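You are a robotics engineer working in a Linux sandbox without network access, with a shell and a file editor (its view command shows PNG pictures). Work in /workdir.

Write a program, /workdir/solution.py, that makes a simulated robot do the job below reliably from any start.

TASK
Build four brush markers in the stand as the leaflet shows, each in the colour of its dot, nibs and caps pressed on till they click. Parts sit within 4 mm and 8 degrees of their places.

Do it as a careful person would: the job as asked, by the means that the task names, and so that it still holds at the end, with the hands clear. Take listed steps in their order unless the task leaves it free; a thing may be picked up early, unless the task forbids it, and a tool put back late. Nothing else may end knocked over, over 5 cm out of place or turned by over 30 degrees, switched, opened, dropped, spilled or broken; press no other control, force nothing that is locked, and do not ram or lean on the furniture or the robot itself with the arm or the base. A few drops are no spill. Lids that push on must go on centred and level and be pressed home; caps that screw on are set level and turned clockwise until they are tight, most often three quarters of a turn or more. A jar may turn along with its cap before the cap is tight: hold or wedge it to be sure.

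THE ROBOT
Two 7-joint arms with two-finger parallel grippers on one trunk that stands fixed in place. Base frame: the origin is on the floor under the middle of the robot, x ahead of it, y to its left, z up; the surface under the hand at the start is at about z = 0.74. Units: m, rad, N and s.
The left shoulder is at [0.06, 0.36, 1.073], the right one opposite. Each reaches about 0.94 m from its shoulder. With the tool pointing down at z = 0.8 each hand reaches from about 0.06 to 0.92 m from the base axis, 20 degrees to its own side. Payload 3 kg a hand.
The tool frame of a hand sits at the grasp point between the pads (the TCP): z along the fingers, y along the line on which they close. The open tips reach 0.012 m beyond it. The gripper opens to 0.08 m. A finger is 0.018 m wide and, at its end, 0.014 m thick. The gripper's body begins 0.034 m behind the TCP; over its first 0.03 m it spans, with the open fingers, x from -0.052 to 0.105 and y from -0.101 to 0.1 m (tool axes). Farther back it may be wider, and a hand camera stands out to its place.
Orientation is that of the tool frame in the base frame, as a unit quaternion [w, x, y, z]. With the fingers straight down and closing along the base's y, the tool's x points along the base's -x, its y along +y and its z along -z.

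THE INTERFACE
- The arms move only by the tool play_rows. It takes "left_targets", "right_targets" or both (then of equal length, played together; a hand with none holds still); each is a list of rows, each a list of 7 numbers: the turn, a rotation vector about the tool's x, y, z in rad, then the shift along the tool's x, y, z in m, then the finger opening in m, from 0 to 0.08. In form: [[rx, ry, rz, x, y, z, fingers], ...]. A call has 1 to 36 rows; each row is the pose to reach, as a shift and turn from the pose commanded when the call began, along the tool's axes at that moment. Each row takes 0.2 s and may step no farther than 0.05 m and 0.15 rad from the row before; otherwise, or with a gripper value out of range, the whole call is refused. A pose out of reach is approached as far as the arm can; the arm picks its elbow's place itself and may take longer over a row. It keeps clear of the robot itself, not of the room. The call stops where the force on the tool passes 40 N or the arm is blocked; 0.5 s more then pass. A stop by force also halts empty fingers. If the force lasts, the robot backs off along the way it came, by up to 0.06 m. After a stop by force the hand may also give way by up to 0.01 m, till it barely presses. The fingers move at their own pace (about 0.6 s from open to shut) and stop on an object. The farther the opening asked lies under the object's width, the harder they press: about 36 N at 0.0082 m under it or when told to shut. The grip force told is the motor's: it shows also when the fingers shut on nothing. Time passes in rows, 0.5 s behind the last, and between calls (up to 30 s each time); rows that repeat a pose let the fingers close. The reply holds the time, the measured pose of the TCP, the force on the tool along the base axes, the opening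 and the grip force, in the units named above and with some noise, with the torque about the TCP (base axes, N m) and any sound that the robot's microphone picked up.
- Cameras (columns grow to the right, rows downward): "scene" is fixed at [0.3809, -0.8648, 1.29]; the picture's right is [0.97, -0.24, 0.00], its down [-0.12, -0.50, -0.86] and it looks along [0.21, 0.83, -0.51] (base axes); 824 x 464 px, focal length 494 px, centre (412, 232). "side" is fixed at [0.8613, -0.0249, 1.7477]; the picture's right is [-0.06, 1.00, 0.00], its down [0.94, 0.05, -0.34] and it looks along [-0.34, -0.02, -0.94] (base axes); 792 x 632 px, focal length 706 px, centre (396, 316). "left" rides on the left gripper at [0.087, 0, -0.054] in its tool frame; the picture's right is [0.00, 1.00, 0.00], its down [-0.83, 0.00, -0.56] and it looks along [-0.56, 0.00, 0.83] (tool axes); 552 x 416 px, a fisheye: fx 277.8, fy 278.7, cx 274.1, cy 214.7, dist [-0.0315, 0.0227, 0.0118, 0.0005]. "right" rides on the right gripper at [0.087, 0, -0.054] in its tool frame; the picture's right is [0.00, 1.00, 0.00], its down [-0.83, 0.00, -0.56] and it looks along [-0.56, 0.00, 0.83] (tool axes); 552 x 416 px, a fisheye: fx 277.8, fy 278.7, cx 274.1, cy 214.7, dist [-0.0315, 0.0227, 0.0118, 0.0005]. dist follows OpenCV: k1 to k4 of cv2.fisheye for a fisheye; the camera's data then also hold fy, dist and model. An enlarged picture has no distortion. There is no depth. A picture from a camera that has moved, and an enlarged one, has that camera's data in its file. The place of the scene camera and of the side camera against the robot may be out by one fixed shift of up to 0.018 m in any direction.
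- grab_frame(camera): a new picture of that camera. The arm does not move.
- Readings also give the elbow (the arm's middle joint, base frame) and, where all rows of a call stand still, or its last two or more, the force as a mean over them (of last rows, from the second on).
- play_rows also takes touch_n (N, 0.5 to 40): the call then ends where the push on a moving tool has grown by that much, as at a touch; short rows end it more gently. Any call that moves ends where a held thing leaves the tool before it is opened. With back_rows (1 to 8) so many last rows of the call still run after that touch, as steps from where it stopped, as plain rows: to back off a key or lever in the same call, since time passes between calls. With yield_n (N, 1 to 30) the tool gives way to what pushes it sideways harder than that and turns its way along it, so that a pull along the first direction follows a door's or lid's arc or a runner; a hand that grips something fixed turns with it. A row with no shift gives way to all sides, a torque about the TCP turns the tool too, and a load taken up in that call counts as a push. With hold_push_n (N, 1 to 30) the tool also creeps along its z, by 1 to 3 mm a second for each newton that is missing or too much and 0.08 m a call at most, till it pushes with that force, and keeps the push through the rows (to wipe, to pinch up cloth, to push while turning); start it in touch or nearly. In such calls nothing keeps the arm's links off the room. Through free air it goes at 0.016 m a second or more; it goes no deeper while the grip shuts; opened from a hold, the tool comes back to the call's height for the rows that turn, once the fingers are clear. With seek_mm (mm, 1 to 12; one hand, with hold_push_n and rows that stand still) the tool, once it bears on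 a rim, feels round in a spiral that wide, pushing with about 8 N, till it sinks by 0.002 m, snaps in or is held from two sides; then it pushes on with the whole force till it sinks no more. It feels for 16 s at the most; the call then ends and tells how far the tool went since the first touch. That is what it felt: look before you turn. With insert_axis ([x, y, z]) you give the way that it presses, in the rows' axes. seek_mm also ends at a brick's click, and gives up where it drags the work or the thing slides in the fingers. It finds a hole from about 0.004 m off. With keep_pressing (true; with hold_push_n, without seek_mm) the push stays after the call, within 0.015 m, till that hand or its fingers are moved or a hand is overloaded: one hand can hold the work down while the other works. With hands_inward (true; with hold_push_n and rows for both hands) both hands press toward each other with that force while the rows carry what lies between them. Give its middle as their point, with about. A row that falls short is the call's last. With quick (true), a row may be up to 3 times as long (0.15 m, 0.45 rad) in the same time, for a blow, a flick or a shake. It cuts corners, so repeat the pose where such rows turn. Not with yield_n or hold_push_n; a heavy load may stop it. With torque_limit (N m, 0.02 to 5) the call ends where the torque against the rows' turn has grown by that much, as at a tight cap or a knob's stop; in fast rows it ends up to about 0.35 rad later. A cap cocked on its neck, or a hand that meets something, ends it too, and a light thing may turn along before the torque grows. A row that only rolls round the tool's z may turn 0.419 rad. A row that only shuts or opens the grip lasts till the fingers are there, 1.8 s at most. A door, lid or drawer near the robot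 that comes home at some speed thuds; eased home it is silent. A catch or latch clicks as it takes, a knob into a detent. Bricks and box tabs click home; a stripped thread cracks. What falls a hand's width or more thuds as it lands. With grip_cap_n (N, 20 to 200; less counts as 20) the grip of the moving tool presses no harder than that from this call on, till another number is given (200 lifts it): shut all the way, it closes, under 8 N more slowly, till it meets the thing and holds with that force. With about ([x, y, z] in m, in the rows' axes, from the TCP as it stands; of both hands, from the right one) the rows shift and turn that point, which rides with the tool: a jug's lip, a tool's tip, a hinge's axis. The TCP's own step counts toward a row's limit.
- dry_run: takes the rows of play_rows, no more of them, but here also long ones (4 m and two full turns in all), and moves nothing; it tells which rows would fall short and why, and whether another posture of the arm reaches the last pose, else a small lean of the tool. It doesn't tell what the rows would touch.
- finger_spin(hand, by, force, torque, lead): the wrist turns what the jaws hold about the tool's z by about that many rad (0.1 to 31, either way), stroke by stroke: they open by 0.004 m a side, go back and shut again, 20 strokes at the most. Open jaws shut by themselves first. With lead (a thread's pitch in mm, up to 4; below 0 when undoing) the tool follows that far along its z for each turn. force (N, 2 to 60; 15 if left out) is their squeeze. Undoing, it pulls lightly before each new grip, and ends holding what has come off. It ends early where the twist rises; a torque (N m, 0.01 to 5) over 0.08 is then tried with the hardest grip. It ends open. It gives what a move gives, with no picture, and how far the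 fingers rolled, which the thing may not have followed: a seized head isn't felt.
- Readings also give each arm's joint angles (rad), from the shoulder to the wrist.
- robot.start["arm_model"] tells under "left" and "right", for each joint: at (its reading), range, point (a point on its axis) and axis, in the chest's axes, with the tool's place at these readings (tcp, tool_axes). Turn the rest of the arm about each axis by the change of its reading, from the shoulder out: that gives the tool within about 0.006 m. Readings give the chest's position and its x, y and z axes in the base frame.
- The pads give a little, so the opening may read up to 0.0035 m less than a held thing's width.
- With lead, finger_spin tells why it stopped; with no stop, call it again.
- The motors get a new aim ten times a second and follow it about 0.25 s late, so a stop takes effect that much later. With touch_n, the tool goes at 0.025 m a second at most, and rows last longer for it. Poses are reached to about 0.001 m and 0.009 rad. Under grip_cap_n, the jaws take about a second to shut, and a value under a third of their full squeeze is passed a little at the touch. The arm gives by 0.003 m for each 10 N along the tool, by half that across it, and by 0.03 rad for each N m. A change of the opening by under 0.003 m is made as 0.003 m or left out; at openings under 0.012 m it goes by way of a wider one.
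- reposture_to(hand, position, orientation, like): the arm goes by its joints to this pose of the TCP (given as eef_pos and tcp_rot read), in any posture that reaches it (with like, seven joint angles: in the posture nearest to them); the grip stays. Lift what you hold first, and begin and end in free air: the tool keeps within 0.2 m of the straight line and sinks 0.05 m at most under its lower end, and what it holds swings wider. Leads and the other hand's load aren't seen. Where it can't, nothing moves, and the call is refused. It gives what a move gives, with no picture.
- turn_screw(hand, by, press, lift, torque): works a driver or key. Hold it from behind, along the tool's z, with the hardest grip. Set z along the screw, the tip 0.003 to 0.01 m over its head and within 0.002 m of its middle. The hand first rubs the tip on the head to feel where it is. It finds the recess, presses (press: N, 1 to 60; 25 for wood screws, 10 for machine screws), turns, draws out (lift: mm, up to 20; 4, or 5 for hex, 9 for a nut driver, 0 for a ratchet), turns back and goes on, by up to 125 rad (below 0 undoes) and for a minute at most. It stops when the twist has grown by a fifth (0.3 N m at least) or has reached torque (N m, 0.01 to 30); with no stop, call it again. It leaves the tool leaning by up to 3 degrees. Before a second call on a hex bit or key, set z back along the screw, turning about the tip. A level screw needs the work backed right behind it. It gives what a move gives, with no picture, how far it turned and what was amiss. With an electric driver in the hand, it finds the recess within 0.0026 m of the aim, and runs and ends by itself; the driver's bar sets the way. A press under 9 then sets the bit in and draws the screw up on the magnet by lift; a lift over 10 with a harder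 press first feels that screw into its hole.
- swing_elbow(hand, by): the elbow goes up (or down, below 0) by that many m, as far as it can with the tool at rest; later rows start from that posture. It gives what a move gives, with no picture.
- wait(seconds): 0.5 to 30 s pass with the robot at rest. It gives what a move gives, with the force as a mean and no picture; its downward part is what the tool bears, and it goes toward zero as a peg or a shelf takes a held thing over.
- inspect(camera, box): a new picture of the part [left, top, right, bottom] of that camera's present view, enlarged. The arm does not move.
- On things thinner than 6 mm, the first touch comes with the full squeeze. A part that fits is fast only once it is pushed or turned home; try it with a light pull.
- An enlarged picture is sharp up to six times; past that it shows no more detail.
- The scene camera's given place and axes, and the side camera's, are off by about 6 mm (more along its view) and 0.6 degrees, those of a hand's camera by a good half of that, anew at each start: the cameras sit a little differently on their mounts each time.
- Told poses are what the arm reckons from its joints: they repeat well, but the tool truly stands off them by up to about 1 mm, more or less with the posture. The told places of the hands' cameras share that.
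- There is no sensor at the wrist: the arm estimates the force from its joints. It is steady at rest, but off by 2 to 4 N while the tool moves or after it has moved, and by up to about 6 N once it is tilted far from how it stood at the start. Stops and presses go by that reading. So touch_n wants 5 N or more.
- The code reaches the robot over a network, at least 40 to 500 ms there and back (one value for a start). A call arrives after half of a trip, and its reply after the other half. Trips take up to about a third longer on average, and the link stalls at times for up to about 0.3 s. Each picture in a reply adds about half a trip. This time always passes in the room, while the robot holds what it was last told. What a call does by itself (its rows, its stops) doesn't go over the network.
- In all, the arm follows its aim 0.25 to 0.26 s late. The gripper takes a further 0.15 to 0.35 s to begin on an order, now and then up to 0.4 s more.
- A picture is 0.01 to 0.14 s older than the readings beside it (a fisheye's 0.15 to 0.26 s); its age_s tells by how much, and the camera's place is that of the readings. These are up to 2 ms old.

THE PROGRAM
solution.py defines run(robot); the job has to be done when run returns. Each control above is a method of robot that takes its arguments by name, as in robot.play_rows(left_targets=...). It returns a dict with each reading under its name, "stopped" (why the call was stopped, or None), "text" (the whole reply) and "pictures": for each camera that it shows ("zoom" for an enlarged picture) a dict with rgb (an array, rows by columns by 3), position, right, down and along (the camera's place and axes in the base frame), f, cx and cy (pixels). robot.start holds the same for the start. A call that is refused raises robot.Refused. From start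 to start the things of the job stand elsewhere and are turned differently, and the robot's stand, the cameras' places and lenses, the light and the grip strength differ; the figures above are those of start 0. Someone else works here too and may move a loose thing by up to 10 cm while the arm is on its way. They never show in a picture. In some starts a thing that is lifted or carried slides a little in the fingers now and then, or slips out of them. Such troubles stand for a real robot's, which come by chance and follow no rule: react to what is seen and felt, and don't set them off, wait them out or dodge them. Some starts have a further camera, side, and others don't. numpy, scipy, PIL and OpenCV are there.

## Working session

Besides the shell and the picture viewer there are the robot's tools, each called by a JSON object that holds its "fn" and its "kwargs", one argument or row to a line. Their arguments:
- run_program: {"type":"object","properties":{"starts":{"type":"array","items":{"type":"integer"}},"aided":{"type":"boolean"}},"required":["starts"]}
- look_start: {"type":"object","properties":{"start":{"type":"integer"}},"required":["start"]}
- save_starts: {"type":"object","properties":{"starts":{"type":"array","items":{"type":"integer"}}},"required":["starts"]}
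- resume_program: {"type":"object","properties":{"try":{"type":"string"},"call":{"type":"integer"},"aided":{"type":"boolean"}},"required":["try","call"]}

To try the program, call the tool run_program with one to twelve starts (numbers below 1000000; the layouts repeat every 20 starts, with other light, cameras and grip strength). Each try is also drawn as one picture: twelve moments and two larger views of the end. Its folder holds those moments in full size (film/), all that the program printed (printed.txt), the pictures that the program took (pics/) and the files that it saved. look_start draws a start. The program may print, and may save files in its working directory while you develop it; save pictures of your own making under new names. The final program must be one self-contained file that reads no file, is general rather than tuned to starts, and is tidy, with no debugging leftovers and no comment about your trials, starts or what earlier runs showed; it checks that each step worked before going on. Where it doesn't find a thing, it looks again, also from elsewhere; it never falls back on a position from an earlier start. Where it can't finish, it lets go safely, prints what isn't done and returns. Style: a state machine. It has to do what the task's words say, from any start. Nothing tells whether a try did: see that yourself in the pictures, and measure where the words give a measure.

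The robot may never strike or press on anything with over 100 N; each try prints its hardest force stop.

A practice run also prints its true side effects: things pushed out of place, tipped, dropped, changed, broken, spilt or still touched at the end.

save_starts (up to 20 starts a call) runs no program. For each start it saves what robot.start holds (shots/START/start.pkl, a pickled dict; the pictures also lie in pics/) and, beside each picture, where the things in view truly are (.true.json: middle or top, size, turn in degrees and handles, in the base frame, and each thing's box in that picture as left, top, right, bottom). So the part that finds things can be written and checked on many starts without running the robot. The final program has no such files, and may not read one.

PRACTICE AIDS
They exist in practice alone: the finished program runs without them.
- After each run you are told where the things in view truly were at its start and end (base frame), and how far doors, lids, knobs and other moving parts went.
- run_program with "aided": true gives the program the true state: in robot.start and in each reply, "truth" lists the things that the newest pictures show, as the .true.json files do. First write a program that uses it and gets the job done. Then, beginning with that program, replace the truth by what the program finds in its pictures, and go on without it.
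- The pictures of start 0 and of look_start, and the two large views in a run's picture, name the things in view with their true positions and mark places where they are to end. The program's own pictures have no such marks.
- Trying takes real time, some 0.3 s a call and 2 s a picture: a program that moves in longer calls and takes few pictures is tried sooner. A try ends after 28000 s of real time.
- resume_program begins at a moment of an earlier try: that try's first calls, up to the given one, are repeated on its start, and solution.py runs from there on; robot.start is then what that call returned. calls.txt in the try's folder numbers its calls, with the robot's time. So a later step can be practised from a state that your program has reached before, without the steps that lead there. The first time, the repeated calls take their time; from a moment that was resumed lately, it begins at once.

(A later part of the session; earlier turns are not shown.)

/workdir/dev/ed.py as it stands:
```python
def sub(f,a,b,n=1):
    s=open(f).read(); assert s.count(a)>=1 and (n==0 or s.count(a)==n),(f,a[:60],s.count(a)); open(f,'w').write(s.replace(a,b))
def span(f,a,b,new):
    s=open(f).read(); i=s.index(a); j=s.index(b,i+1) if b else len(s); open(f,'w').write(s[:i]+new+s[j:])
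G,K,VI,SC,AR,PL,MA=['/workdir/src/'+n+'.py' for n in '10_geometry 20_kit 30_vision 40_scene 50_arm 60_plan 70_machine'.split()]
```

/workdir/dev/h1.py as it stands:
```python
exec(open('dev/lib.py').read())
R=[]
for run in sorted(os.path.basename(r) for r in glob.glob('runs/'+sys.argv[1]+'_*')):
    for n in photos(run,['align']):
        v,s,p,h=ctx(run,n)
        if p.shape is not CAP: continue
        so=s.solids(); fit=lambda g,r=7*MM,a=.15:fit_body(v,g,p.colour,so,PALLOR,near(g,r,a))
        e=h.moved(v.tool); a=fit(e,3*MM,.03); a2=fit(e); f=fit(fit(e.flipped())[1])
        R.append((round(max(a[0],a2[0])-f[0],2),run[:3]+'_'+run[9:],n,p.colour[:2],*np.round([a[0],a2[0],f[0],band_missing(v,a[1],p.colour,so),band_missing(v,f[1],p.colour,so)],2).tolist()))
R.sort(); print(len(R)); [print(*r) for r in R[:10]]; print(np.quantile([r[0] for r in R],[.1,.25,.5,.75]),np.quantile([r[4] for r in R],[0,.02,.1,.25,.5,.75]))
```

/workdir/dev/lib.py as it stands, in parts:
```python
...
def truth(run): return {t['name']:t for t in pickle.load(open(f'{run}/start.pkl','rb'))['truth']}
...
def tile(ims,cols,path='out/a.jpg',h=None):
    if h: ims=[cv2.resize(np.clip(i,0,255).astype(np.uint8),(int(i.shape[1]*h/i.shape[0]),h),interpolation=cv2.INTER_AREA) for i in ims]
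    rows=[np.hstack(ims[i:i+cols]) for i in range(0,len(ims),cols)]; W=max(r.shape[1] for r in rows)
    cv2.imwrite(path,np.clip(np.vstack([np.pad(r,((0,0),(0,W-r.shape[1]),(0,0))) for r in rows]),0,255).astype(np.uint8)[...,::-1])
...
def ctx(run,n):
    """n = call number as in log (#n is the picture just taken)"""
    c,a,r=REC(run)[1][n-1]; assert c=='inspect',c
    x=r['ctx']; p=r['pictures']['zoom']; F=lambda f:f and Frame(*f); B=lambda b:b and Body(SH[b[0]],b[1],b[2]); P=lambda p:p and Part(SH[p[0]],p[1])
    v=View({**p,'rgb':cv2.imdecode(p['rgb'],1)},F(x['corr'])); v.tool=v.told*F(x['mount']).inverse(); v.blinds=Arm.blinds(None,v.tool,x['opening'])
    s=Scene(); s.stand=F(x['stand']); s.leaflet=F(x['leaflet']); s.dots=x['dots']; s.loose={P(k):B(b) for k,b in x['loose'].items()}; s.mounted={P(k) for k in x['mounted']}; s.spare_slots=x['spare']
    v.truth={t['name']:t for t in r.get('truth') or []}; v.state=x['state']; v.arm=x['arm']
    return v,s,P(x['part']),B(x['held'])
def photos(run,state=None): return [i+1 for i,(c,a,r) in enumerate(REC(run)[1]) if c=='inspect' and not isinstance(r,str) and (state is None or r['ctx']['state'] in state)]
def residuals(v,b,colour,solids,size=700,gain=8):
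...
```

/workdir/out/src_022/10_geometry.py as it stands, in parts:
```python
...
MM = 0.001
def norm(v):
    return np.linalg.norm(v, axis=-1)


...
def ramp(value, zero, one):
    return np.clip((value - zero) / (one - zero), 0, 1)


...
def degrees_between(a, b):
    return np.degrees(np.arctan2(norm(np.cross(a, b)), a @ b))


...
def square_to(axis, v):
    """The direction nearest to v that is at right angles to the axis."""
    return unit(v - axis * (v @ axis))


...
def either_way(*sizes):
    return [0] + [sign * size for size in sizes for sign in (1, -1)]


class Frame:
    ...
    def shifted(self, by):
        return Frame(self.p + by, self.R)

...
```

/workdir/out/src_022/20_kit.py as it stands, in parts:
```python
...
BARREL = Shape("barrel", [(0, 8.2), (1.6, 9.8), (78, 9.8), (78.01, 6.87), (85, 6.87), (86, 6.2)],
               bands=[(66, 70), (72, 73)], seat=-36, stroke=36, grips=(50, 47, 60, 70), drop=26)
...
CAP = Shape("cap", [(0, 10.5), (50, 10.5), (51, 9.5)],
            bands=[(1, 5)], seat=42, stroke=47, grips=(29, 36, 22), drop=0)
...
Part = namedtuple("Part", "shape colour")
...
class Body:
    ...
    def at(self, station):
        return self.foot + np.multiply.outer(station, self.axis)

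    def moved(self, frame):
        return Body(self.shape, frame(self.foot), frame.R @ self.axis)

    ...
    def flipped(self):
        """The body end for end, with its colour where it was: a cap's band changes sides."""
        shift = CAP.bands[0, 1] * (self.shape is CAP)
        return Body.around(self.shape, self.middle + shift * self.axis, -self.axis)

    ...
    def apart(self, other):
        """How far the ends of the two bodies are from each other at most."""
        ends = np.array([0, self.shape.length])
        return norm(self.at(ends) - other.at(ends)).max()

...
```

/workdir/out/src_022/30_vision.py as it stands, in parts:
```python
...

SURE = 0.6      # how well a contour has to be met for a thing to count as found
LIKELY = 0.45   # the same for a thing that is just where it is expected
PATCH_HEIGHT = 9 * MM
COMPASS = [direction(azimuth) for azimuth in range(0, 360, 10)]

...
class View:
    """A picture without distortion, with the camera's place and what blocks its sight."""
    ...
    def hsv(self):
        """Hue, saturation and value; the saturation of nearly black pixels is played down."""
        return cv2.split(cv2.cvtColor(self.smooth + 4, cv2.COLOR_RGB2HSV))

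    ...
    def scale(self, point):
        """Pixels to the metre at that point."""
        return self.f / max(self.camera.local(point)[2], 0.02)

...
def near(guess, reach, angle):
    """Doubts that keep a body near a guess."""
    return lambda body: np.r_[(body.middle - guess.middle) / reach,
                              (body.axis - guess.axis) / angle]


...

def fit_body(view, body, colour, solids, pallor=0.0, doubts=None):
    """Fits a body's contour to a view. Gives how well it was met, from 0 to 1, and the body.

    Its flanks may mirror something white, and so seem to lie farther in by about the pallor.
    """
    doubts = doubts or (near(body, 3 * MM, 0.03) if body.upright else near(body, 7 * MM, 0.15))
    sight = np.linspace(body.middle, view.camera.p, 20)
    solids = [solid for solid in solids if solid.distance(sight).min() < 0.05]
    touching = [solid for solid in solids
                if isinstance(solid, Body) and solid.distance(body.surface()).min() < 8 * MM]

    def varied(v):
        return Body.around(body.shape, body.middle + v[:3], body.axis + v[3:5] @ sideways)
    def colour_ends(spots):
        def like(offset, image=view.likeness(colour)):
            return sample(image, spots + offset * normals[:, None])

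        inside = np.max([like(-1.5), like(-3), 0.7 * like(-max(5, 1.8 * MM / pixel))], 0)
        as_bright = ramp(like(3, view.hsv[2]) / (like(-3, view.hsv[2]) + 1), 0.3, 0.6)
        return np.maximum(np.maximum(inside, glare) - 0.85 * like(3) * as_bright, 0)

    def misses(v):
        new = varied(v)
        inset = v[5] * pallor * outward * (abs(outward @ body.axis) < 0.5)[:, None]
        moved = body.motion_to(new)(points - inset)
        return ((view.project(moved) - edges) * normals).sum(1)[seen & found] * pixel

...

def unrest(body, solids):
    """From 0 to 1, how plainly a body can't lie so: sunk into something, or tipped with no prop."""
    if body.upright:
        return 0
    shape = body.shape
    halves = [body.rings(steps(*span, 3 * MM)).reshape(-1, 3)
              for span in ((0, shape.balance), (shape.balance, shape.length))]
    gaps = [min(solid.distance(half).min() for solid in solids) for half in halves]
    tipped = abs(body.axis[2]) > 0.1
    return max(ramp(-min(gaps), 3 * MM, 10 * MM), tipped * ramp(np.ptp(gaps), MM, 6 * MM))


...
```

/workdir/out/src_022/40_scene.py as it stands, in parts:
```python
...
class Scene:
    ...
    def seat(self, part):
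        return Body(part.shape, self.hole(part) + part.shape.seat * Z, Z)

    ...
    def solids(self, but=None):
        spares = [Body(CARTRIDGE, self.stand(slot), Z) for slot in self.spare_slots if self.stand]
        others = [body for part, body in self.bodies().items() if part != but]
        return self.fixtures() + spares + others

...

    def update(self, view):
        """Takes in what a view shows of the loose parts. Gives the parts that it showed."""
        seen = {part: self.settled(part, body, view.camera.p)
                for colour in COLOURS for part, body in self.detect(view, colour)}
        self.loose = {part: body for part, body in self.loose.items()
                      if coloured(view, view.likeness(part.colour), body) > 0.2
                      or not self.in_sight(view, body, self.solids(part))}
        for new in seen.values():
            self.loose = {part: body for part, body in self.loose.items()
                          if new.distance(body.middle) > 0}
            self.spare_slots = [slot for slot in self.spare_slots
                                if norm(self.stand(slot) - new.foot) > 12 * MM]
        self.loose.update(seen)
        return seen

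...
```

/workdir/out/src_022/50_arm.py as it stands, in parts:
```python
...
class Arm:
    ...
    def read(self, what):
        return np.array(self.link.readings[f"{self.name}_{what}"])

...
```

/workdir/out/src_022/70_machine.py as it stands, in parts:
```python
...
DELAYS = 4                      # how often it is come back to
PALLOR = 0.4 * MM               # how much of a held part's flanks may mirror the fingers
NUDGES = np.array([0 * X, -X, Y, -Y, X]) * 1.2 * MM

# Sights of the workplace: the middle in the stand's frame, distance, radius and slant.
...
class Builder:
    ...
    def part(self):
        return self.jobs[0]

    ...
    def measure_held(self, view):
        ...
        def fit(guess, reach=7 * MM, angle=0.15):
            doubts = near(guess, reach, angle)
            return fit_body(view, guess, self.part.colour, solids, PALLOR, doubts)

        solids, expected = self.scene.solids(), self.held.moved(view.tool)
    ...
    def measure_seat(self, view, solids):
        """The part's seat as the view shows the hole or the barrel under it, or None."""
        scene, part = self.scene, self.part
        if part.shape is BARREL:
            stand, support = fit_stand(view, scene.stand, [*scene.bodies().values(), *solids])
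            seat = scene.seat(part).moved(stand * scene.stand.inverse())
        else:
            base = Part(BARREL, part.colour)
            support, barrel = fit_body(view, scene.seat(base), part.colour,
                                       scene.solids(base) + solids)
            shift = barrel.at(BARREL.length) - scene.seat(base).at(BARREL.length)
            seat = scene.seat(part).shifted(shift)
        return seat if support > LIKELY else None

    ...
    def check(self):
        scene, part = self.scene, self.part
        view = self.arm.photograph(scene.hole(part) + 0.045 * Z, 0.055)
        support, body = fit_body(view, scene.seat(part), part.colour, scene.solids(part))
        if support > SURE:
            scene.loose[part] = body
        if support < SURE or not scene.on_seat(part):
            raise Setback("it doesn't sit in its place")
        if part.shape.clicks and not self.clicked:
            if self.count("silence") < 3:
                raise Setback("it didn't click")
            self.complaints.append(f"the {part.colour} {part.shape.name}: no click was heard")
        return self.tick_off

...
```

```bash
cd /workdir && cat > dev/h2.py <<'E'
exec(open('dev/lib.py').read())
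ims=[]
for n in (525,570,618,643,668,693,718,742):
    v,s,p,h=ctx('022_start58',n); e=h.moved(v.tool); so=s.solids()
    a=fit_body(v,e,p.colour,so,PALLOR,near(e,3*MM,.03))
    f=fit_body(v,e.flipped(),p.colour,so,PALLOR,near(e.flipped(),7*MM,.15))
    print(n,p.colour,p.shape.name,round(a[0],2),round(f[0],2),(a[1].middle-e.middle)*1e3)
    ims.append(residuals(v,a[1],p.colour,so,size=400))
tile(ims,4)
E
python3 dev/h2.py; ls runs | tail -30; df -h . | tail -1
```

```text
525 purple cap 0.59 0.37 [0.4666 0.5689 0.7641]
570 purple cap 0.57 0.34 [0.6667 0.604  0.7148]
618 teal cap 0.45 0.34 [0.5996 0.6016 0.4004]
643 teal cap 0.47 0.34 [0.3716 0.5681 0.3565]
668 teal cap 0.43 0.32 [0.5311 0.618  0.6299]
693 teal cap 0.47 0.37 [0.3355 0.4874 0.074 ]
718 teal cap 0.5 0.35 [0.5936 0.632  0.277 ]
742 teal cap 0.55 0.36 [0.2955 0.4478 0.4509]
018_start73
018_start76
018_start78
019_start63
019_start65
019_start66
019_start68
019_start72
019_start76
020_start100
020_start101
020_start102
020_start103
020_start104
020_start105
020_start106
020_start107
020_start108
020_start109
021_start102
021_start42
021_start82
022_start102
022_start22
022_start27
022_start35
022_start4
022_start58
022_start75
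022_start84
/dev/vda        252G  7.9G   74G  10% /
```

View /workdir/out/a.jpg

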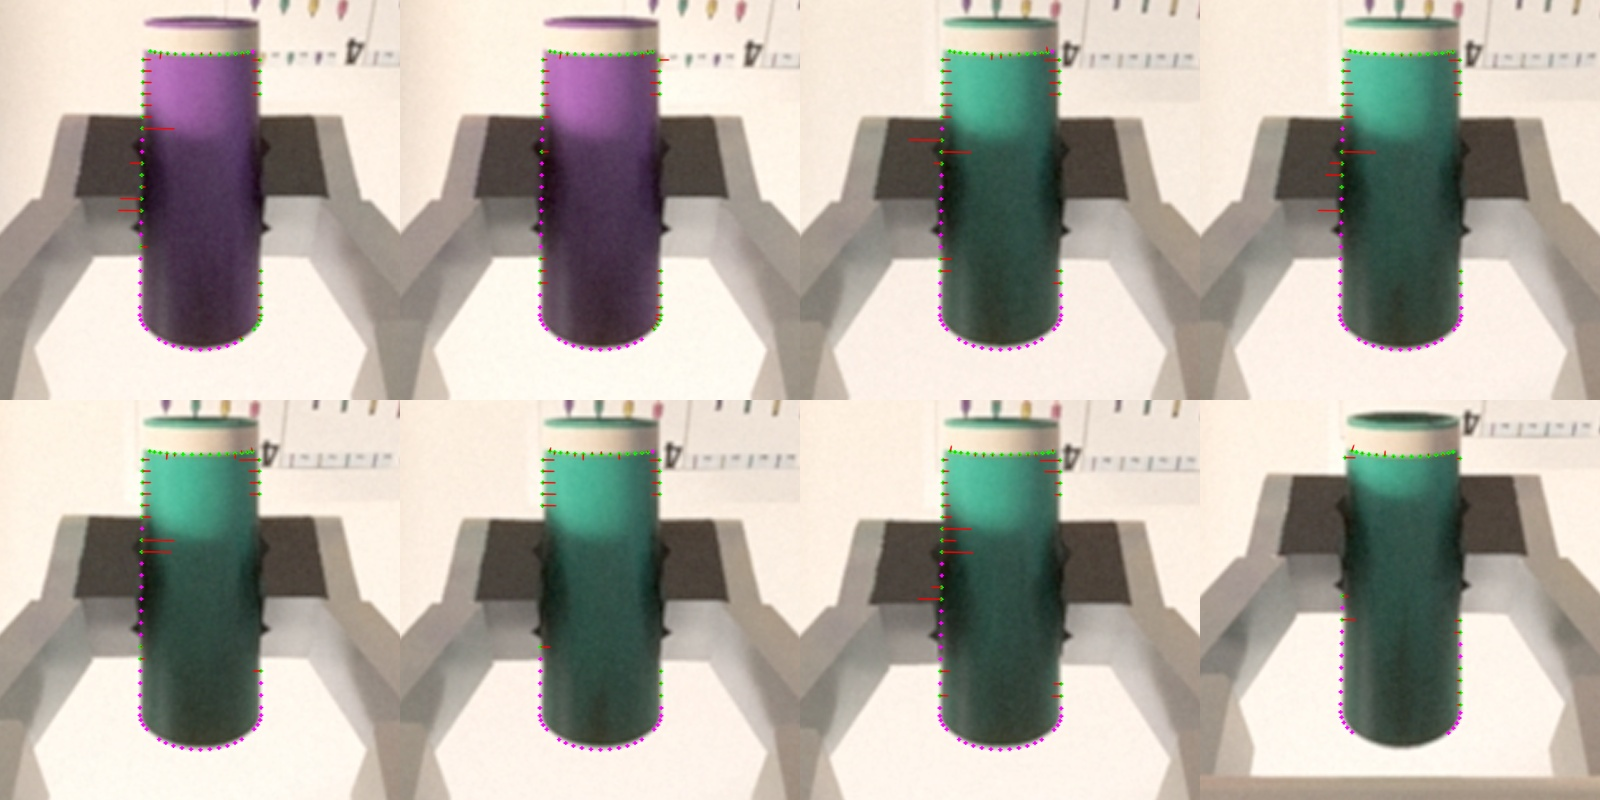

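```bash
cd /workdir && (python3 dev/h1.py 017 > out/h1_before.txt; cat out/h1_before.txt) && python3 - <<'E'
exec(open('dev/ed.py').read())
sub(VI,'''def fit_body(view, body, colour, solids, pallor=0.0, doubts=None):
    """Fits a body's contour to a view. Gives how well it was met, from 0 to 1, and the body.

    Its flanks may mirror something white, and so seem to lie farther in by about the pallor.
    """''','''def fit_body(view, body, colour, solids, held=False, doubts=None):
    """Fits a body's contour to a view. Gives how well it was met, from 0 to 1, and the body.

    A held body mirrors the white fingers, and may lose its colour in the shade of the hand.
    """''')
sub(VI,'''        as_bright = ramp(like(3, view.hsv[2]) / (like(-3, view.hsv[2]) + 1), 0.3, 0.6)
        return np.maximum(np.maximum(inside, glare) - 0.85 * like(3) * as_bright, 0)
''','''        contrast = like(3, view.hsv[2]) / (like(-3, view.hsv[2]) + 1)
        inside = np.maximum(inside, np.maximum(glare, 0.6 * held * ramp(contrast, 1.6, 2.4)))
        return np.maximum(inside - 0.85 * like(3) * ramp(contrast, 0.3, 0.6), 0)
''')
sub(VI,"inset = v[5] * pallor * outward","inset = v[5] * held * PALLOR * outward")
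sub(VI,"PATCH_HEIGHT = 9 * MM\n","PALLOR = 0.4 * MM   # how much of a held part's flanks may mirror the fingers\nPATCH_HEIGHT = 9 * MM\n")
sub(VI,"SURE = 0.6      # how","SURE = 0.6          # how")
sub(VI,"LIKELY = 0.45   # the","LIKELY = 0.45       # the")
sub(MA,"PALLOR = 0.4 * MM               # how much of a held part's flanks may mirror the fingers\n","")
sub(MA,'''            doubts = near(guess, reach, angle)
            return fit_body(view, guess, self.part.colour, solids, PALLOR, doubts)
''','''            doubts = near(guess, reach, angle)
            return fit_body(view, guess, self.part.colour, solids, held=True, doubts=doubts)
''')
E
grep -n "PALLOR\|pallor" src/*.py; sed -i 's/so,PALLOR,/so,True,/g' dev/h1.py dev/h2.py; python3 dev/h2.py; python3 dev/h1.py 017
```

```text
82
-0.04 017_69 484 ye 0.72 0.73 0.77 0.0 0.0
-0.0 017_59 468 ye 0.86 0.85 0.86 0.0 0.0
-0.0 017_62 541 pi 0.99 0.99 0.99 0.0 0.0
0.08 017_53 419 te 0.98 0.96 0.9 0.0 0.0
0.09 017_59 501 pi 0.99 0.99 0.9 0.0 0.0
0.09 017_69 507 ye 0.78 0.76 0.69 0.0 0.0
0.13 017_53 391 pu 0.97 0.97 0.84 0.0 0.0
0.15 017_55 380 pu 0.99 0.99 0.84 0.0 0.0
0.16 017_60 423 pu 0.91 0.91 0.76 0.0 0.0
0.17 017_62 510 ye 0.89 0.9 0.72 0.0 0.0
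[0.161  0.2425 0.39   0.4675] [0.72   0.7686 0.86   0.9125 0.96   0.98  ]
src/30_vision.py:5:PALLOR = 0.4 * MM   # how much of a held part's flanks may mirror the fingers
src/30_vision.py:336:        inset = v[5] * held * PALLOR * outward * (abs(outward @ body.axis) < 0.5)[:, None]
525 purple cap 0.89 0.56 [0.6154 0.587  0.7732]
570 purple cap 0.9 0.58 [0.9115 0.5891 0.7241]
618 teal cap 0.9 0.56 [1.2106 0.5709 0.4406]
643 teal cap 0.9 0.55 [0.5955 0.5875 0.3713]
668 teal cap 0.9 0.53 [0.9232 0.5824 0.6483]
693 teal cap 0.91 0.56 [0.9151 0.5466 0.0988]
718 teal cap 0.88 0.52 [1.1637 0.6054 0.3154]
742 teal cap 0.93 0.71 [0.5825 0.5306 0.4774]
82
-0.0 017_62 541 pi 0.99 0.99 0.99 0.0 0.0
0.04 017_69 484 ye 0.88 0.89 0.85 0.0 0.0
0.08 017_53 419 te 0.98 0.96 0.9 0.0 0.0
0.09 017_59 501 pi 0.99 0.99 0.9 0.0 0.0
0.12 017_53 391 pu 0.97 0.97 0.85 0.0 0.0
0.14 017_69 507 ye 0.86 0.83 0.72 0.0 0.0
0.15 017_55 380 pu 0.99 0.99 0.84 0.0 0.0
0.16 017_60 423 pu 0.91 0.91 0.75 0.0 0.0
0.2 017_62 440 pu 0.99 0.99 0.79 0.0 0.0
0.21 017_71 429 pi 0.99 0.99 0.79 0.0 0.0
[0.201  0.3025 0.37   0.47  ] [0.86   0.86   0.881  0.9425 0.97   0.99  ]
```

```bash
cd /workdir && cat > dev/h3.py <<'E'
exec(open('dev/lib.py').read())
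new_fit=fit_body
s_=open('out/src_022/30_vision.py').read(); i=s_.index('def fit_body'); j=s_.index('def unrest')
exec(s_[i:j].replace('def fit_body','def old_fit'))
R={}
for run in sorted(os.path.basename(r) for a in sys.argv[1:] for r in glob.glob('runs/'+a+'_*')):
    if not os.path.exists(f'runs/{run}/rec.pkl'): continue
    for n in photos(run,['align']):
        v,s,p,h=ctx(run,n); so=s.solids(); e=h.moved(v.tool)
        a=old_fit(v,e,p.colour,so,PALLOR,near(e,3*MM,.03)); b=new_fit(v,e,p.colour,so,True,near(e,3*MM,.03))
        a2=old_fit(v,e,p.colour,so,PALLOR,near(e,7*MM,.15)); b2=new_fit(v,e,p.colour,so,True,near(e,7*MM,.15))
        R.setdefault(p.shape.name,[]).append((round(norm((a[1].foot-b[1].foot)[:2])*1e3,2),round(degrees_between(a[1].axis,b[1].axis),2),round(a[0],2),round(b[0],2),round(a2[1].apart(e)*1e3,2),round(b2[1].apart(e)*1e3,2),run,n,p.colour))
for k,r in R.items():
    r.sort(reverse=True); A=np.array([x[:6] for x in r]); print(k,len(r)); print(np.quantile(A,[0,.02,.5,.98,1],axis=0))
    for x in r[:4]: print('  ',*x)
E
(python3 dev/h3.py 017 > out/h3a.txt &) ; python3 dev/h3.py 022 019; sleep 45; cat out/h3a.txt
```

```text
barrel 58
[[0.     0.     0.61   0.71   0.36   0.36  ]
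 [0.     0.     0.68   0.7242 0.487  0.4512]
 [0.01   0.01   0.84   0.855  1.33   1.295 ]
 [0.04   0.0586 0.92   0.9286 2.9066 2.9238]
 [0.05   0.07   0.93   0.93   5.18   5.16  ]]
   0.05 0.04 0.83 0.85 3.02 3.04 022_start27 136 teal
   0.04 0.05 0.68 0.75 0.67 0.57 022_start58 242 teal
   0.04 0.04 0.68 0.8 0.48 0.44 022_start58 222 purple
   0.04 0.02 0.83 0.85 0.65 0.67 022_start58 262 yellow
cartridge 113
[[0.     0.     0.57   0.6    0.14   0.1   ]
 [0.     0.     0.7024 0.78   0.2796 0.352 ]
 [0.     0.01   0.88   0.88   1.34   1.38  ]
 [0.1252 0.1028 0.9176 0.93   3.0356 3.142 ]
 [1.38   0.16   0.94   0.94   4.8    4.55  ]]
   1.38 0.16 0.7 0.78 1.1 2.06 022_start58 330 teal
   1.37 0.12 0.67 0.76 0.31 2.05 022_start58 332 teal
   0.13 0.03 0.78 0.82 2.23 2.26 022_start58 310 purple
   0.11 0.05 0.78 0.78 1.87 2.03 022_start27 239 yellow
nib 113
[[0.     0.     0.55   0.55   0.07   0.07  ]
 [0.     0.     0.76   0.8524 0.0848 0.0848]
 [0.     0.     0.93   0.93   0.71   0.71  ]
 [0.0576 0.0476 0.98   0.98   2.0976 2.09  ]
 [0.1    0.08   0.98   0.99   6.06   6.06  ]]
   0.1 0.06 0.65 0.91 1.13 1.19 022_start58 441 teal
   0.1 0.04 0.88 0.92 1.53 1.52 022_start58 396 purple
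   0.06 0.02 0.89 0.93 0.15 0.26 022_start58 398 purple
   0.05 0.01 0.95 0.99 0.83 0.84 019_start76 457 teal
cap 131
[[0.    0.    0.43  0.78  0.03  0.05 ]
 [0.    0.    0.47  0.86  0.09  0.086]
 [0.01  0.01  0.89  0.91  0.81  0.81 ]
 [0.414 0.144 0.98  0.99  3.622 3.612]
 [0.55  0.2   0.99  0.99  4.68  4.68 ]]
   0.55 0.15 0.45 0.9 1.89 1.76 022_start58 618 teal
   0.52 0.14 0.5 0.88 1.76 1.87 022_start58 718 teal
   0.51 0.2 0.47 0.91 1.59 1.58 022_start58 693 teal
   0.35 0.09 0.43 0.9 1.86 1.81 022_start58 668 teal
barrel 41
[[0.    0.    0.69  0.72  0.19  0.19 ]
 [0.    0.    0.69  0.728 0.414 0.398]
 [0.01  0.01  0.86  0.86  1.15  1.15 ]
 [0.036 0.052 0.93  0.934 3.92  3.918]
 [0.06  0.06  0.93  0.95  7.56  7.55 ]]
   0.06 0.04 0.85 0.86 1.87 1.92 017_start69 82 purple
   0.03 0.02 0.81 0.82 0.5 0.48 017_start70 141 yellow
   0.03 0.02 0.74 0.75 1.7 1.7 017_start69 124 yellow
   0.02 0.06 0.79 0.81 2.57 2.42 017_start71 56 purple
cartridge 80
[[0.     0.     0.74   0.77   0.12   0.12  ]
 [0.     0.     0.7558 0.7758 0.21   0.2016]
 [0.01   0.005  0.875  0.88   1.145  1.12  ]
 [0.6208 0.0784 0.91   0.91   2.4984 2.49  ]
 [1.47   0.15   0.91   0.92   2.62   2.58  ]]
   1.47 0.09 0.74 0.84 1.31 2.28 017_start71 159 teal
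   1.34 0.07 0.75 0.82 2.4 2.58 017_start71 161 teal
   0.1 0.04 0.78 0.77 1.62 1.75 017_start59 234 yellow
   0.08 0.03 0.78 0.78 1.37 1.43 017_start47 217 yellow
nib 80
[[0.     0.     0.78   0.8    0.09   0.05  ]
 [0.     0.     0.8406 0.89   0.1258 0.12  ]
 [0.     0.     0.95   0.955  0.685  0.68  ]
 [0.0342 0.04   0.98   0.9842 2.9586 2.9586]
 [0.05   0.08   0.99   0.99   3.52   3.52  ]]
   0.05 0.08 0.78 0.98 1.3 1.32 017_start71 254 teal
   0.04 0.01 0.92 0.92 1.2 1.24 017_start69 312 teal
   0.03 0.03 0.88 0.92 1.28 1.29 017_start62 292 teal
   0.03 0.01 0.96 0.97 0.63 0.65 017_start59 301 teal
cap 82
[[0.     0.     0.72   0.86   0.05   0.03  ]
 [0.     0.     0.7686 0.86   0.0862 0.0862]
 [0.     0.     0.96   0.97   0.825  0.83  ]
 [0.0538 0.0576 0.99   0.99   2.9054 2.9674]
 [0.07   0.16   0.99   1.     3.61   3.61  ]]
   0.07 0.05 0.97 0.96 0.21 0.23 017_start60 479 yellow
   0.06 0.16 0.72 0.88 1.09 0.91 017_start69 484 yellow
   0.05 0.04 0.75 0.86 2.03 1.97 017_start69 505 yellow
   0.03 0.03 0.94 0.96 1.85 1.8 017_start59 442 teal
```

```bash
cd /workdir && cat > dev/h4.py <<'E'
exec(open('dev/lib.py').read())
new_fit=fit_body
s_=open('out/src_022/30_vision.py').read(); i=s_.index('def fit_body'); j=s_.index('def unrest')
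exec(s_[i:j].replace('def fit_body','def old_fit'))
ims=[]
for run,n in (('022_start58',330),('017_start71',159)):
    v,s,p,h=ctx(run,n); so=s.solids(); e=h.moved(v.tool)
    a=old_fit(v,e,p.colour,so,PALLOR,near(e,3*MM,.03)); b=new_fit(v,e,p.colour,so,True,near(e,3*MM,.03))
    t=[t for k,t in v.truth.items() if p.colour in k and 'cartridge' in k]
    print(run,n,e.middle,a[1].middle,b[1].middle,t and t[0]['centre'])
    ims+=[residuals(v,x[1],p.colour,so,size=500) for x in (a,b)]
tile([i[:,100:400] for i in ims],4)
E
python3 dev/h4.py; sh dev/l.sh 022_start58 326 345 | cut -c1-200
```

```text
022_start58 330 [ 0.5485 -0.0593  0.9304] [ 0.5481 -0.0593  0.9298] [ 0.5466 -0.0593  0.9304] [0.546, -0.059, 0.931]
017_start71 159 [ 0.5986 -0.1098  0.931 ] [ 0.5984 -0.1105  0.9304] [ 0.5968 -0.1105  0.9311] [0.596, -0.11, 0.931]
 #326 left got tilt 50.0 st 78.0 bite 9.0 y 0.0 open 0.009 q [1.8, 1.2, -1.3, 2.3, 2.5, 0.6, -1.4]| #326 CARRY| #326 route l up 0.09 down 0.00 dq 1.5| #328 ALIGN| #330 held 0.69 tilt 50.1 st 78.6 bite
```

View /workdir/out/a.jpg

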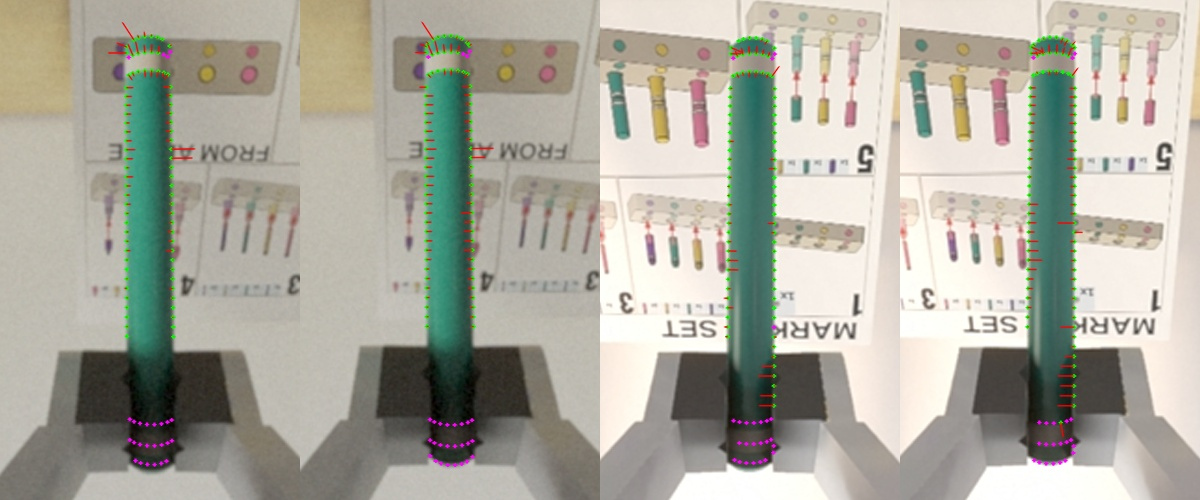

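```bash
cd /workdir && python3 - <<'E'
exec(open('dev/ed.py').read())
sub(SC,'''    def update(self, view):
''','''    def fit_seated(self, view, part, others=()):
        """A part fitted from its seat, and from over and under that: its rings look alike."""
        solids = [*self.solids(part), *others]
        return max((fit_body(view, self.seat(part).shifted(rise * MM * Z), part.colour, solids)
                    for rise in either_way(2)), key=lambda fit: fit[0])

    def update(self, view):
''')
sub(MA,'''            support, barrel = fit_body(view, scene.seat(base), part.colour,
                                       scene.solids(base) + solids)
''','''            support, barrel = scene.fit_seated(view, base, solids)
''')
sub(MA,'''        support, body = fit_body(view, scene.seat(part), part.colour, scene.solids(part))
''','''        support, body = scene.fit_seated(view, part)
''')
E
cat > dev/h5.py <<'E'
exec(open('dev/lib.py').read())
R={}
for run in sorted(os.path.basename(r) for a in sys.argv[1:] for r in glob.glob('runs/'+a+'_*')):
    if not os.path.exists(f'runs/{run}/rec.pkl'): continue
    for n in photos(run,['align','check']):
        v,s,p,h=ctx(run,n); o=[]
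        if v.state=='align':
            if p.shape is BARREL: continue
            o=[h.moved(v.tool)]; k='under '+p.shape.name; p=Part(BARREL,p.colour)
        else: k='check '+p.shape.name
        a=fit_body(v,s.seat(p),p.colour,s.solids(p)+o); b=s.fit_seated(v,p,o); top=lambda b:b.at(b.shape.length)
        d=lambda x:(top(x[1])-top(s.seat(p)))*1e3
        R.setdefault(k,[]).append((round(norm((d(a)-d(b))[:2]),2),round(a[0],2),round(b[0],2),round(d(a)[2],2),round(d(b)[2],2),round(norm(d(a)[:2]),2),round(norm(d(b)[:2]),2),run,n,p.colour))
for k,r in R.items():
    r.sort(reverse=True); A=np.array([x[:7] for x in r]); print(k,len(r)); print(np.quantile(A,[0,.03,.5,.97,1],axis=0).round(2))
    for x in r[:3]: print('  ',*x)
E
python3 dev/h5.py 022 019
```

```text
check barrel 56
[[ 0.    0.88  0.88 -1.14 -1.16  0.06  0.04]
 [ 0.    0.9   0.9  -1.04 -1.04  0.23  0.24]
 [ 0.01  0.95  0.95  0.02  0.02  0.94  0.94]
 [ 0.04  0.98  0.98  1.84  1.85  1.82  1.83]
 [ 0.17  0.98  0.98  2.34  2.34  1.89  1.89]]
   0.17 0.95 0.95 0.2 0.25 0.88 0.83 022_start75 147 yellow
   0.04 0.96 0.96 0.05 0.07 1.1 1.15 019_start68 161 yellow
   0.04 0.93 0.93 -1.14 -1.16 0.06 0.04 022_start4 152 pink
under cartridge 113
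[[ 0.    0.63  0.64 -1.78 -2.33  0.05  0.05]
 [ 0.    0.69  0.71 -1.53 -1.88  0.14  0.26]
 [ 0.23  0.83  0.83 -0.56 -0.8   0.8   1.02]
 [ 0.5   0.93  0.94  1.17  1.12  1.54  1.81]
 [ 0.54  0.94  0.94  1.73  1.59  2.23  2.23]]
   0.54 0.66 0.73 -0.24 -0.79 1.41 1.51 019_start65 245 teal
   0.52 0.73 0.74 -1.78 -2.33 0.3 0.79 022_start4 210 yellow
   0.5 0.91 0.91 -0.17 -0.7 0.52 0.98 019_start66 360 pink
check cartridge 56
[[ 0.    0.72  0.72 -1.19 -1.26  0.04  0.23]
 [ 0.    0.77  0.78 -1.14 -1.14  0.17  0.26]
 [ 0.24  0.88  0.88 -0.05 -0.05  0.67  0.78]
 [ 0.42  0.96  0.96  2.04  1.98  1.86  2.09]
 [ 0.56  0.97  0.98  2.37  2.37  2.17  2.38]]
   0.56 0.83 0.87 -1.04 -0.89 0.39 0.95 022_start4 236 pink
   0.48 0.91 0.92 0.01 0.22 1.92 2.38 019_start66 307 purple
   0.38 0.81 0.83 -0.11 -0.19 0.63 1.0 019_start68 225 teal
under nib 113
[[ 0.    0.62  0.63 -1.85 -1.94  0.05  0.02]
 [ 0.    0.67  0.67 -1.68 -1.75  0.11  0.1 ]
 [ 0.05  0.88  0.89 -0.3  -0.31  0.88  0.93]
 [ 0.41  0.96  0.96  0.59  0.59  2.02  2.18]
 [ 0.52  0.97  0.97  0.67  0.67  2.56  2.56]]
   0.52 0.65 0.65 0.1 -0.2 1.4 1.84 019_start65 363 teal
   0.42 0.77 0.79 0.01 -0.24 1.83 2.24 019_start65 335 purple
   0.41 0.77 0.79 0.22 -0.05 1.24 1.65 022_start4 256 purple
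check nib 57
[[ 0.    0.85  0.87 -1.31 -1.27  0.04  0.08]
 [ 0.    0.87  0.88 -1.28 -1.26  0.11  0.18]
 [ 0.05  0.95  0.96  0.1   0.1   0.96  0.98]
 [ 0.31  0.98  0.98  1.13  1.16  2.04  2.09]
 [ 0.43  0.99  0.99  2.    2.    2.49  2.55]]
   0.43 0.92 0.92 0.01 0.1 1.18 1.3 022_start84 365 yellow
   0.36 0.96 0.96 -0.09 0.08 0.17 0.2 019_start68 451 pink
   0.28 0.92 0.93 0.78 0.67 1.45 1.19 022_start22 331 teal
under cap 131
[[ 0.    0.5   0.53 -2.01 -2.94  0.05  0.05]
 [ 0.    0.53  0.55 -1.93 -2.38  0.2   0.19]
 [ 0.63  0.78  0.79 -0.44 -1.08  0.74  1.  ]
 [ 1.14  0.95  0.95  0.56  0.08  1.72  2.08]
 [ 1.26  0.96  0.96  1.09  0.62  2.13  2.55]]
   1.26 0.53 0.71 0.57 -1.9 1.89 0.65 022_start75 463 yellow
   1.24 0.55 0.64 0.47 -1.87 1.69 0.45 022_start75 457 yellow
   1.24 0.52 0.53 -0.53 -1.76 0.65 0.71 022_start58 668 teal
check cap 55
[[ 0.    0.7   0.7  -1.91 -1.91  0.01  0.01]
 [ 0.    0.88  0.89 -1.34 -1.35  0.16  0.16]
 [ 0.01  0.93  0.94  0.22  0.18  0.85  0.85]
 [ 0.89  0.97  0.97  1.27  1.28  2.06  2.05]
 [ 2.25  0.99  0.99  1.69  1.69  2.78  2.78]]
   2.25 0.91 0.92 0.53 -0.48 1.05 1.2 022_start27 506 yellow
   0.96 0.93 0.93 0.22 -0.42 1.0 1.51 019_start65 591 yellow
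   0.85 0.9 0.95 0.89 0.18 0.93 1.66 022_start4 523 yellow
```

```bash
cd /workdir && python3 - <<'E'
exec(open('dev/ed.py').read())
sub(SC,'''        solids = [*self.solids(part), *others]
        return max((fit_body(view, self.seat(part).shifted(rise * MM * Z), part.colour, solids)
                    for rise in either_way(2)), key=lambda fit: fit[0])
''','''        seat, solids = self.seat(part), [*self.solids(part), *others]
        fits = [fit_body(view, seat.shifted(rise * MM * Z), part.colour, solids,
                         doubts=near(seat, 3 * MM, 0.03)) for rise in either_way(2)]
        return max(fits, key=lambda fit: fit[0])
''')
E
python3 dev/h5.py 022 019
```

```text
check barrel 56
[[ 0.    0.88  0.88 -1.14 -1.14  0.06  0.06]
 [ 0.    0.9   0.9  -1.04 -1.04  0.23  0.23]
 [ 0.    0.95  0.95  0.02  0.02  0.94  0.92]
 [ 0.03  0.98  0.98  1.84  1.84  1.82  1.82]
 [ 0.06  0.98  0.98  2.34  2.34  1.89  1.89]]
   0.06 0.9 0.9 0.3 0.3 0.78 0.78 022_start22 173 yellow
   0.03 0.95 0.96 -0.67 -0.67 0.76 0.75 022_start4 75 purple
   0.03 0.88 0.88 0.33 0.33 1.49 1.51 022_start75 170 pink
under cartridge 113
[[ 0.    0.63  0.63 -1.78 -1.78  0.05  0.05]
 [ 0.    0.69  0.7  -1.53 -1.52  0.14  0.15]
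 [ 0.    0.83  0.83 -0.56 -0.58  0.8   0.8 ]
 [ 0.03  0.93  0.93  1.17  1.17  1.54  1.55]
 [ 0.17  0.94  0.94  1.73  1.73  2.23  2.24]]
   0.17 0.66 0.72 -0.24 -0.39 1.41 1.41 019_start65 245 teal
   0.05 0.86 0.87 -0.07 -0.11 0.74 0.8 022_start75 185 purple
   0.03 0.87 0.87 -0.24 -0.23 0.66 0.69 019_start66 343 yellow
check cartridge 56
[[ 0.    0.72  0.72 -1.19 -1.19  0.04  0.04]
 [ 0.    0.77  0.77 -1.14 -1.14  0.17  0.17]
 [ 0.    0.88  0.88 -0.05 -0.05  0.67  0.68]
 [ 0.06  0.96  0.96  2.04  2.04  1.86  1.87]
 [ 0.08  0.97  0.98  2.37  2.37  2.17  2.15]]
   0.08 0.76 0.77 -0.25 -0.27 0.96 1.04 019_start68 205 purple
   0.07 0.85 0.87 -0.01 -0.02 1.22 1.23 019_start65 273 yellow
   0.06 0.8 0.83 -0.92 -0.93 1.22 1.18 019_start63 266 yellow
under nib 113
[[ 0.    0.62  0.62 -1.85 -1.84  0.05  0.03]
 [ 0.    0.67  0.67 -1.68 -1.67  0.11  0.11]
 [ 0.    0.88  0.89 -0.3  -0.3   0.88  0.88]
 [ 0.03  0.96  0.96  0.59  0.59  2.02  2.01]
 [ 0.07  0.97  0.97  0.67  0.67  2.56  2.64]]
   0.07 0.78 0.8 0.04 0.01 2.56 2.64 019_start65 365 teal
   0.05 0.83 0.85 -0.41 -0.42 0.84 0.87 019_start72 372 teal
   0.03 0.92 0.92 -0.09 -0.1 0.4 0.42 022_start58 496 pink
check nib 57
[[ 0.    0.85  0.85 -1.31 -1.31  0.04  0.05]
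 [ 0.    0.87  0.87 -1.28 -1.27  0.11  0.11]
 [ 0.01  0.95  0.96  0.1   0.1   0.96  0.96]
 [ 0.1   0.98  0.98  1.13  1.13  2.04  2.06]
 [ 0.18  0.99  0.99  2.    2.    2.49  2.49]]
   0.18 0.96 0.97 -0.03 0.01 0.46 0.55 019_start63 364 purple
   0.14 0.88 0.88 0.63 0.65 0.8 0.8 022_start22 400 pink
   0.08 0.97 0.97 0.77 0.79 2.09 2.16 022_start22 303 purple
under cap 131
[[ 0.    0.5   0.52 -2.01 -2.02  0.05  0.05]
 [ 0.    0.53  0.54 -1.93 -1.97  0.2   0.23]
 [ 0.    0.78  0.8  -0.44 -0.52  0.74  0.74]
 [ 1.64  0.95  0.95  0.56  0.25  1.72  1.7 ]
 [ 2.08  0.96  0.96  1.09  0.56  2.13  2.13]]
   2.08 0.53 0.71 0.57 -1.38 1.89 0.26 022_start75 463 yellow
   1.98 0.55 0.63 0.47 -1.16 1.69 0.31 022_start75 457 yellow
   1.81 0.59 0.83 1.09 -0.91 0.45 1.75 019_start66 551 purple
check cap 55
[[ 0.    0.7   0.7  -1.91 -1.91  0.01  0.02]
 [ 0.    0.88  0.88 -1.34 -1.35  0.16  0.16]
 [ 0.    0.93  0.94  0.22  0.19  0.85  0.85]
 [ 0.03  0.97  0.97  1.27  1.28  2.06  2.06]
 [ 0.83  0.99  0.99  1.69  1.69  2.78  2.78]]
   0.83 0.9 0.95 0.89 0.19 0.93 1.64 022_start4 523 yellow
   0.03 0.93 0.94 -0.29 -0.29 0.21 0.24 019_start68 621 pink
   0.03 0.92 0.93 0.07 0.06 0.61 0.64 019_start72 647 pink
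```

```bash
cd /workdir && cat > dev/h6.py <<'E'
exec(open('dev/lib.py').read())
R=[]
for run in sorted(os.path.basename(r) for a in sys.argv[1:] for r in glob.glob('runs/'+a+'_*')):
    if not os.path.exists(f'runs/{run}/rec.pkl'): continue
    r=[]
    for n in photos(run,['align']):
        v,s,p,h=ctx(run,n)
        if p.shape is not CAP: continue
        o=[h.moved(v.tool)]; p=Part(BARREL,p.colour); b=s.fit_seated(v,p,o)
        r.append((round(b[0],2),run,n,p.colour,((b[1].at(BARREL.length)-s.seat(p).at(BARREL.length))*1e3).round(1).tolist(),residuals(v,b[1],p.colour,s.solids(p)+o,size=700)[30:400,200:500] if b[0]<.7 else None))
    R+=sorted(r,key=lambda x:x[0])[:1]
R.sort(key=lambda x:x[0])
for x in R[:10]: print(*x[:5])
tile([x[5] for x in R[:5]],5)
E
python3 dev/h6.py 022 019 017
```

```text
0.5 017_start55 432 yellow [0.6, -0.2, 0.4]
0.52 022_start58 668 teal [-0.6, -0.2, -0.5]
0.53 019_start68 579 yellow [-0.5, -0.1, -0.6]
0.54 017_start60 477 yellow [-0.3, -0.2, -0.1]
0.54 017_start69 505 yellow [1.8, 0.1, 0.4]
0.57 019_start72 591 yellow [0.3, 0.1, -0.5]
0.6 022_start35 503 yellow [-1.0, 0.6, -2.0]
0.61 022_start75 430 teal [0.1, 0.2, -1.3]
0.62 017_start59 466 yellow [0.6, -0.2, -0.4]
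0.62 022_start4 509 yellow [0.4, 0.1, -0.4]
```

View /workdir/out/a.jpg

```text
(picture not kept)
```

```bash
cd /workdir && cat > dev/h7.py <<'E'
exec(open('dev/lib.py').read())
ims=[]
for run,n in (('017_start55',432),('022_start58',668),('019_start68',579),('017_start60',477),('017_start69',505)):
    v,s,p,h=ctx(run,n); o=[h.moved(v.tool)]; p=Part(BARREL,p.colour); b=s.fit_seated(v,p,o)
    print(run,n,round(b[0],2),((b[1].at(BARREL.length)-s.seat(p).at(BARREL.length))*1e3).round(1))
    ims.append(residuals(v,b[1],p.colour,s.solids(p)+o,size=700,gain=3)[300:,220:480])
tile(ims,5)
E
python3 dev/h7.py
```

```text
017_start55 432 0.5 [ 0.6 -0.2  0.4]
022_start58 668 0.52 [-0.6 -0.2 -0.5]
019_start68 579 0.53 [-0.5 -0.1 -0.6]
017_start60 477 0.54 [-0.3 -0.2 -0.1]
017_start69 505 0.54 [1.8 0.1 0.4]
```

View /workdir/out/a.jpg

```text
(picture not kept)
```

```bash
cd /workdir && cat > dev/h8.py <<'E'
exec(open('dev/lib.py').read())
R=[]
def shrunk(v,k):
    w=View({'rgb':cv2.resize(v.rgb,None,fx=k,fy=k,interpolation=cv2.INTER_AREA),'right':v.told.R[:,0],'down':v.told.R[:,1],'along':v.told.R[:,2],'position':v.told.p,'f':v.f*k,'cx':(v.centre[0]+.5)*k,'cy':(v.centre[1]+.5)*k})
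    w.camera=v.camera; w.tool=v.tool; w.blinds=v.blinds; return w
for run in sorted(os.path.basename(r) for a in sys.argv[1:] for r in glob.glob('runs/'+a+'_*')):
    if not os.path.exists(f'runs/{run}/rec.pkl'): continue
    for n in photos(run,['align']):
        v,s,p,h=ctx(run,n)
        if p.shape is not CAP: continue
        p=Part(BARREL,p.colour); so=s.solids(p)+[h.moved(v.tool)]; seat=s.seat(p)
        f=lambda v,held:max((fit_body(v,seat.shifted(r*MM*Z),p.colour,so,held,near(seat,3*MM,.03)) for r in either_way(2)),key=lambda f:f[0])
        a,b,c=f(v,False),f(v,True),f(shrunk(v,.5),False); d=lambda x:(x[1].at(BARREL.length)-seat.at(BARREL.length))*1e3
        R.append((a[0],b[0],c[0],norm(d(a)[:2]),norm(d(b)[:2]),norm(d(c)[:2]),norm((d(a)-d(b))[:2]),norm((d(a)-d(c))[:2]),1e3/v.scale(seat.middle)))
print(np.quantile(R,[0,.03,.1,.5,.9,1],axis=0).round(2))
E
python3 dev/h8.py 022 019 017
```

```text
[[0.5  0.5  0.49 0.05 0.02 0.03 0.01 0.01 0.27]
 [0.54 0.62 0.65 0.26 0.18 0.21 0.06 0.03 0.31]
 [0.63 0.69 0.69 0.36 0.34 0.27 0.17 0.04 0.33]
 [0.81 0.85 0.76 0.91 0.74 0.84 0.35 0.18 0.39]
 [0.91 0.93 0.86 1.7  1.39 1.58 0.67 0.47 0.5 ]
 [0.98 0.97 0.95 2.58 2.19 2.29 1.03 1.82 0.52]]
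```

```bash
cd /workdir && cat > dev/h9.py <<'E'
exec(open('dev/lib.py').read())
R=[]
for run in sorted(os.path.basename(r) for a in sys.argv[1:] for r in glob.glob('runs/'+a+'_*')):
    if not os.path.exists(f'runs/{run}/rec.pkl'): continue
    for n in photos(run,['align']):
        v,s,p,h=ctx(run,n)
        if p.shape is not CAP: continue
        tn=[t for k,t in v.truth.items() if p.colour in k and 'nib' in k]; tc=[t for k,t in v.truth.items() if p.colour in k and 'cap' in k]
        if not tn or not tc: continue
        e=h.moved(v.tool); cap=fit_body(v,e,p.colour,s.solids(),True,near(e,3*MM,.03))[1]
        p=Part(BARREL,p.colour); so=s.solids(p)+[cap]; seat=s.seat(p)
        f=lambda held:max((fit_body(v,seat.shifted(r*MM*Z),p.colour,so,held,near(seat,3*MM,.03)) for r in either_way(2)),key=lambda f:f[0])[1].at(BARREL.length)
        u=square_to(Z,seat.middle-v.camera.p); w=np.cross(Z,u); true=np.array(tc[0]['centre'])-tn[0]['centre']
        R.append([((cap.middle-f(held))-true)@a*1e3 for a in (u,w) for held in (False,True)])
R=np.array(R); print(len(R)); print(R.mean(0),R.std(0)); print(np.quantile(R,[0,.05,.5,.95,1],axis=0).round(2))
E
python3 dev/h9.py 022 019 017 018
```

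```text
273
[ 0.1301  0.5026 -0.0264 -0.0255] [0.6531 0.6177 0.5012 0.5048]
[[-1.4  -1.1  -1.48 -1.5 ]
 [-0.89 -0.41 -0.9  -0.91]
 [ 0.1   0.47 -0.02 -0.01]
 [ 1.21  1.54  0.76  0.75]
 [ 2.    2.41  1.13  1.12]]
```

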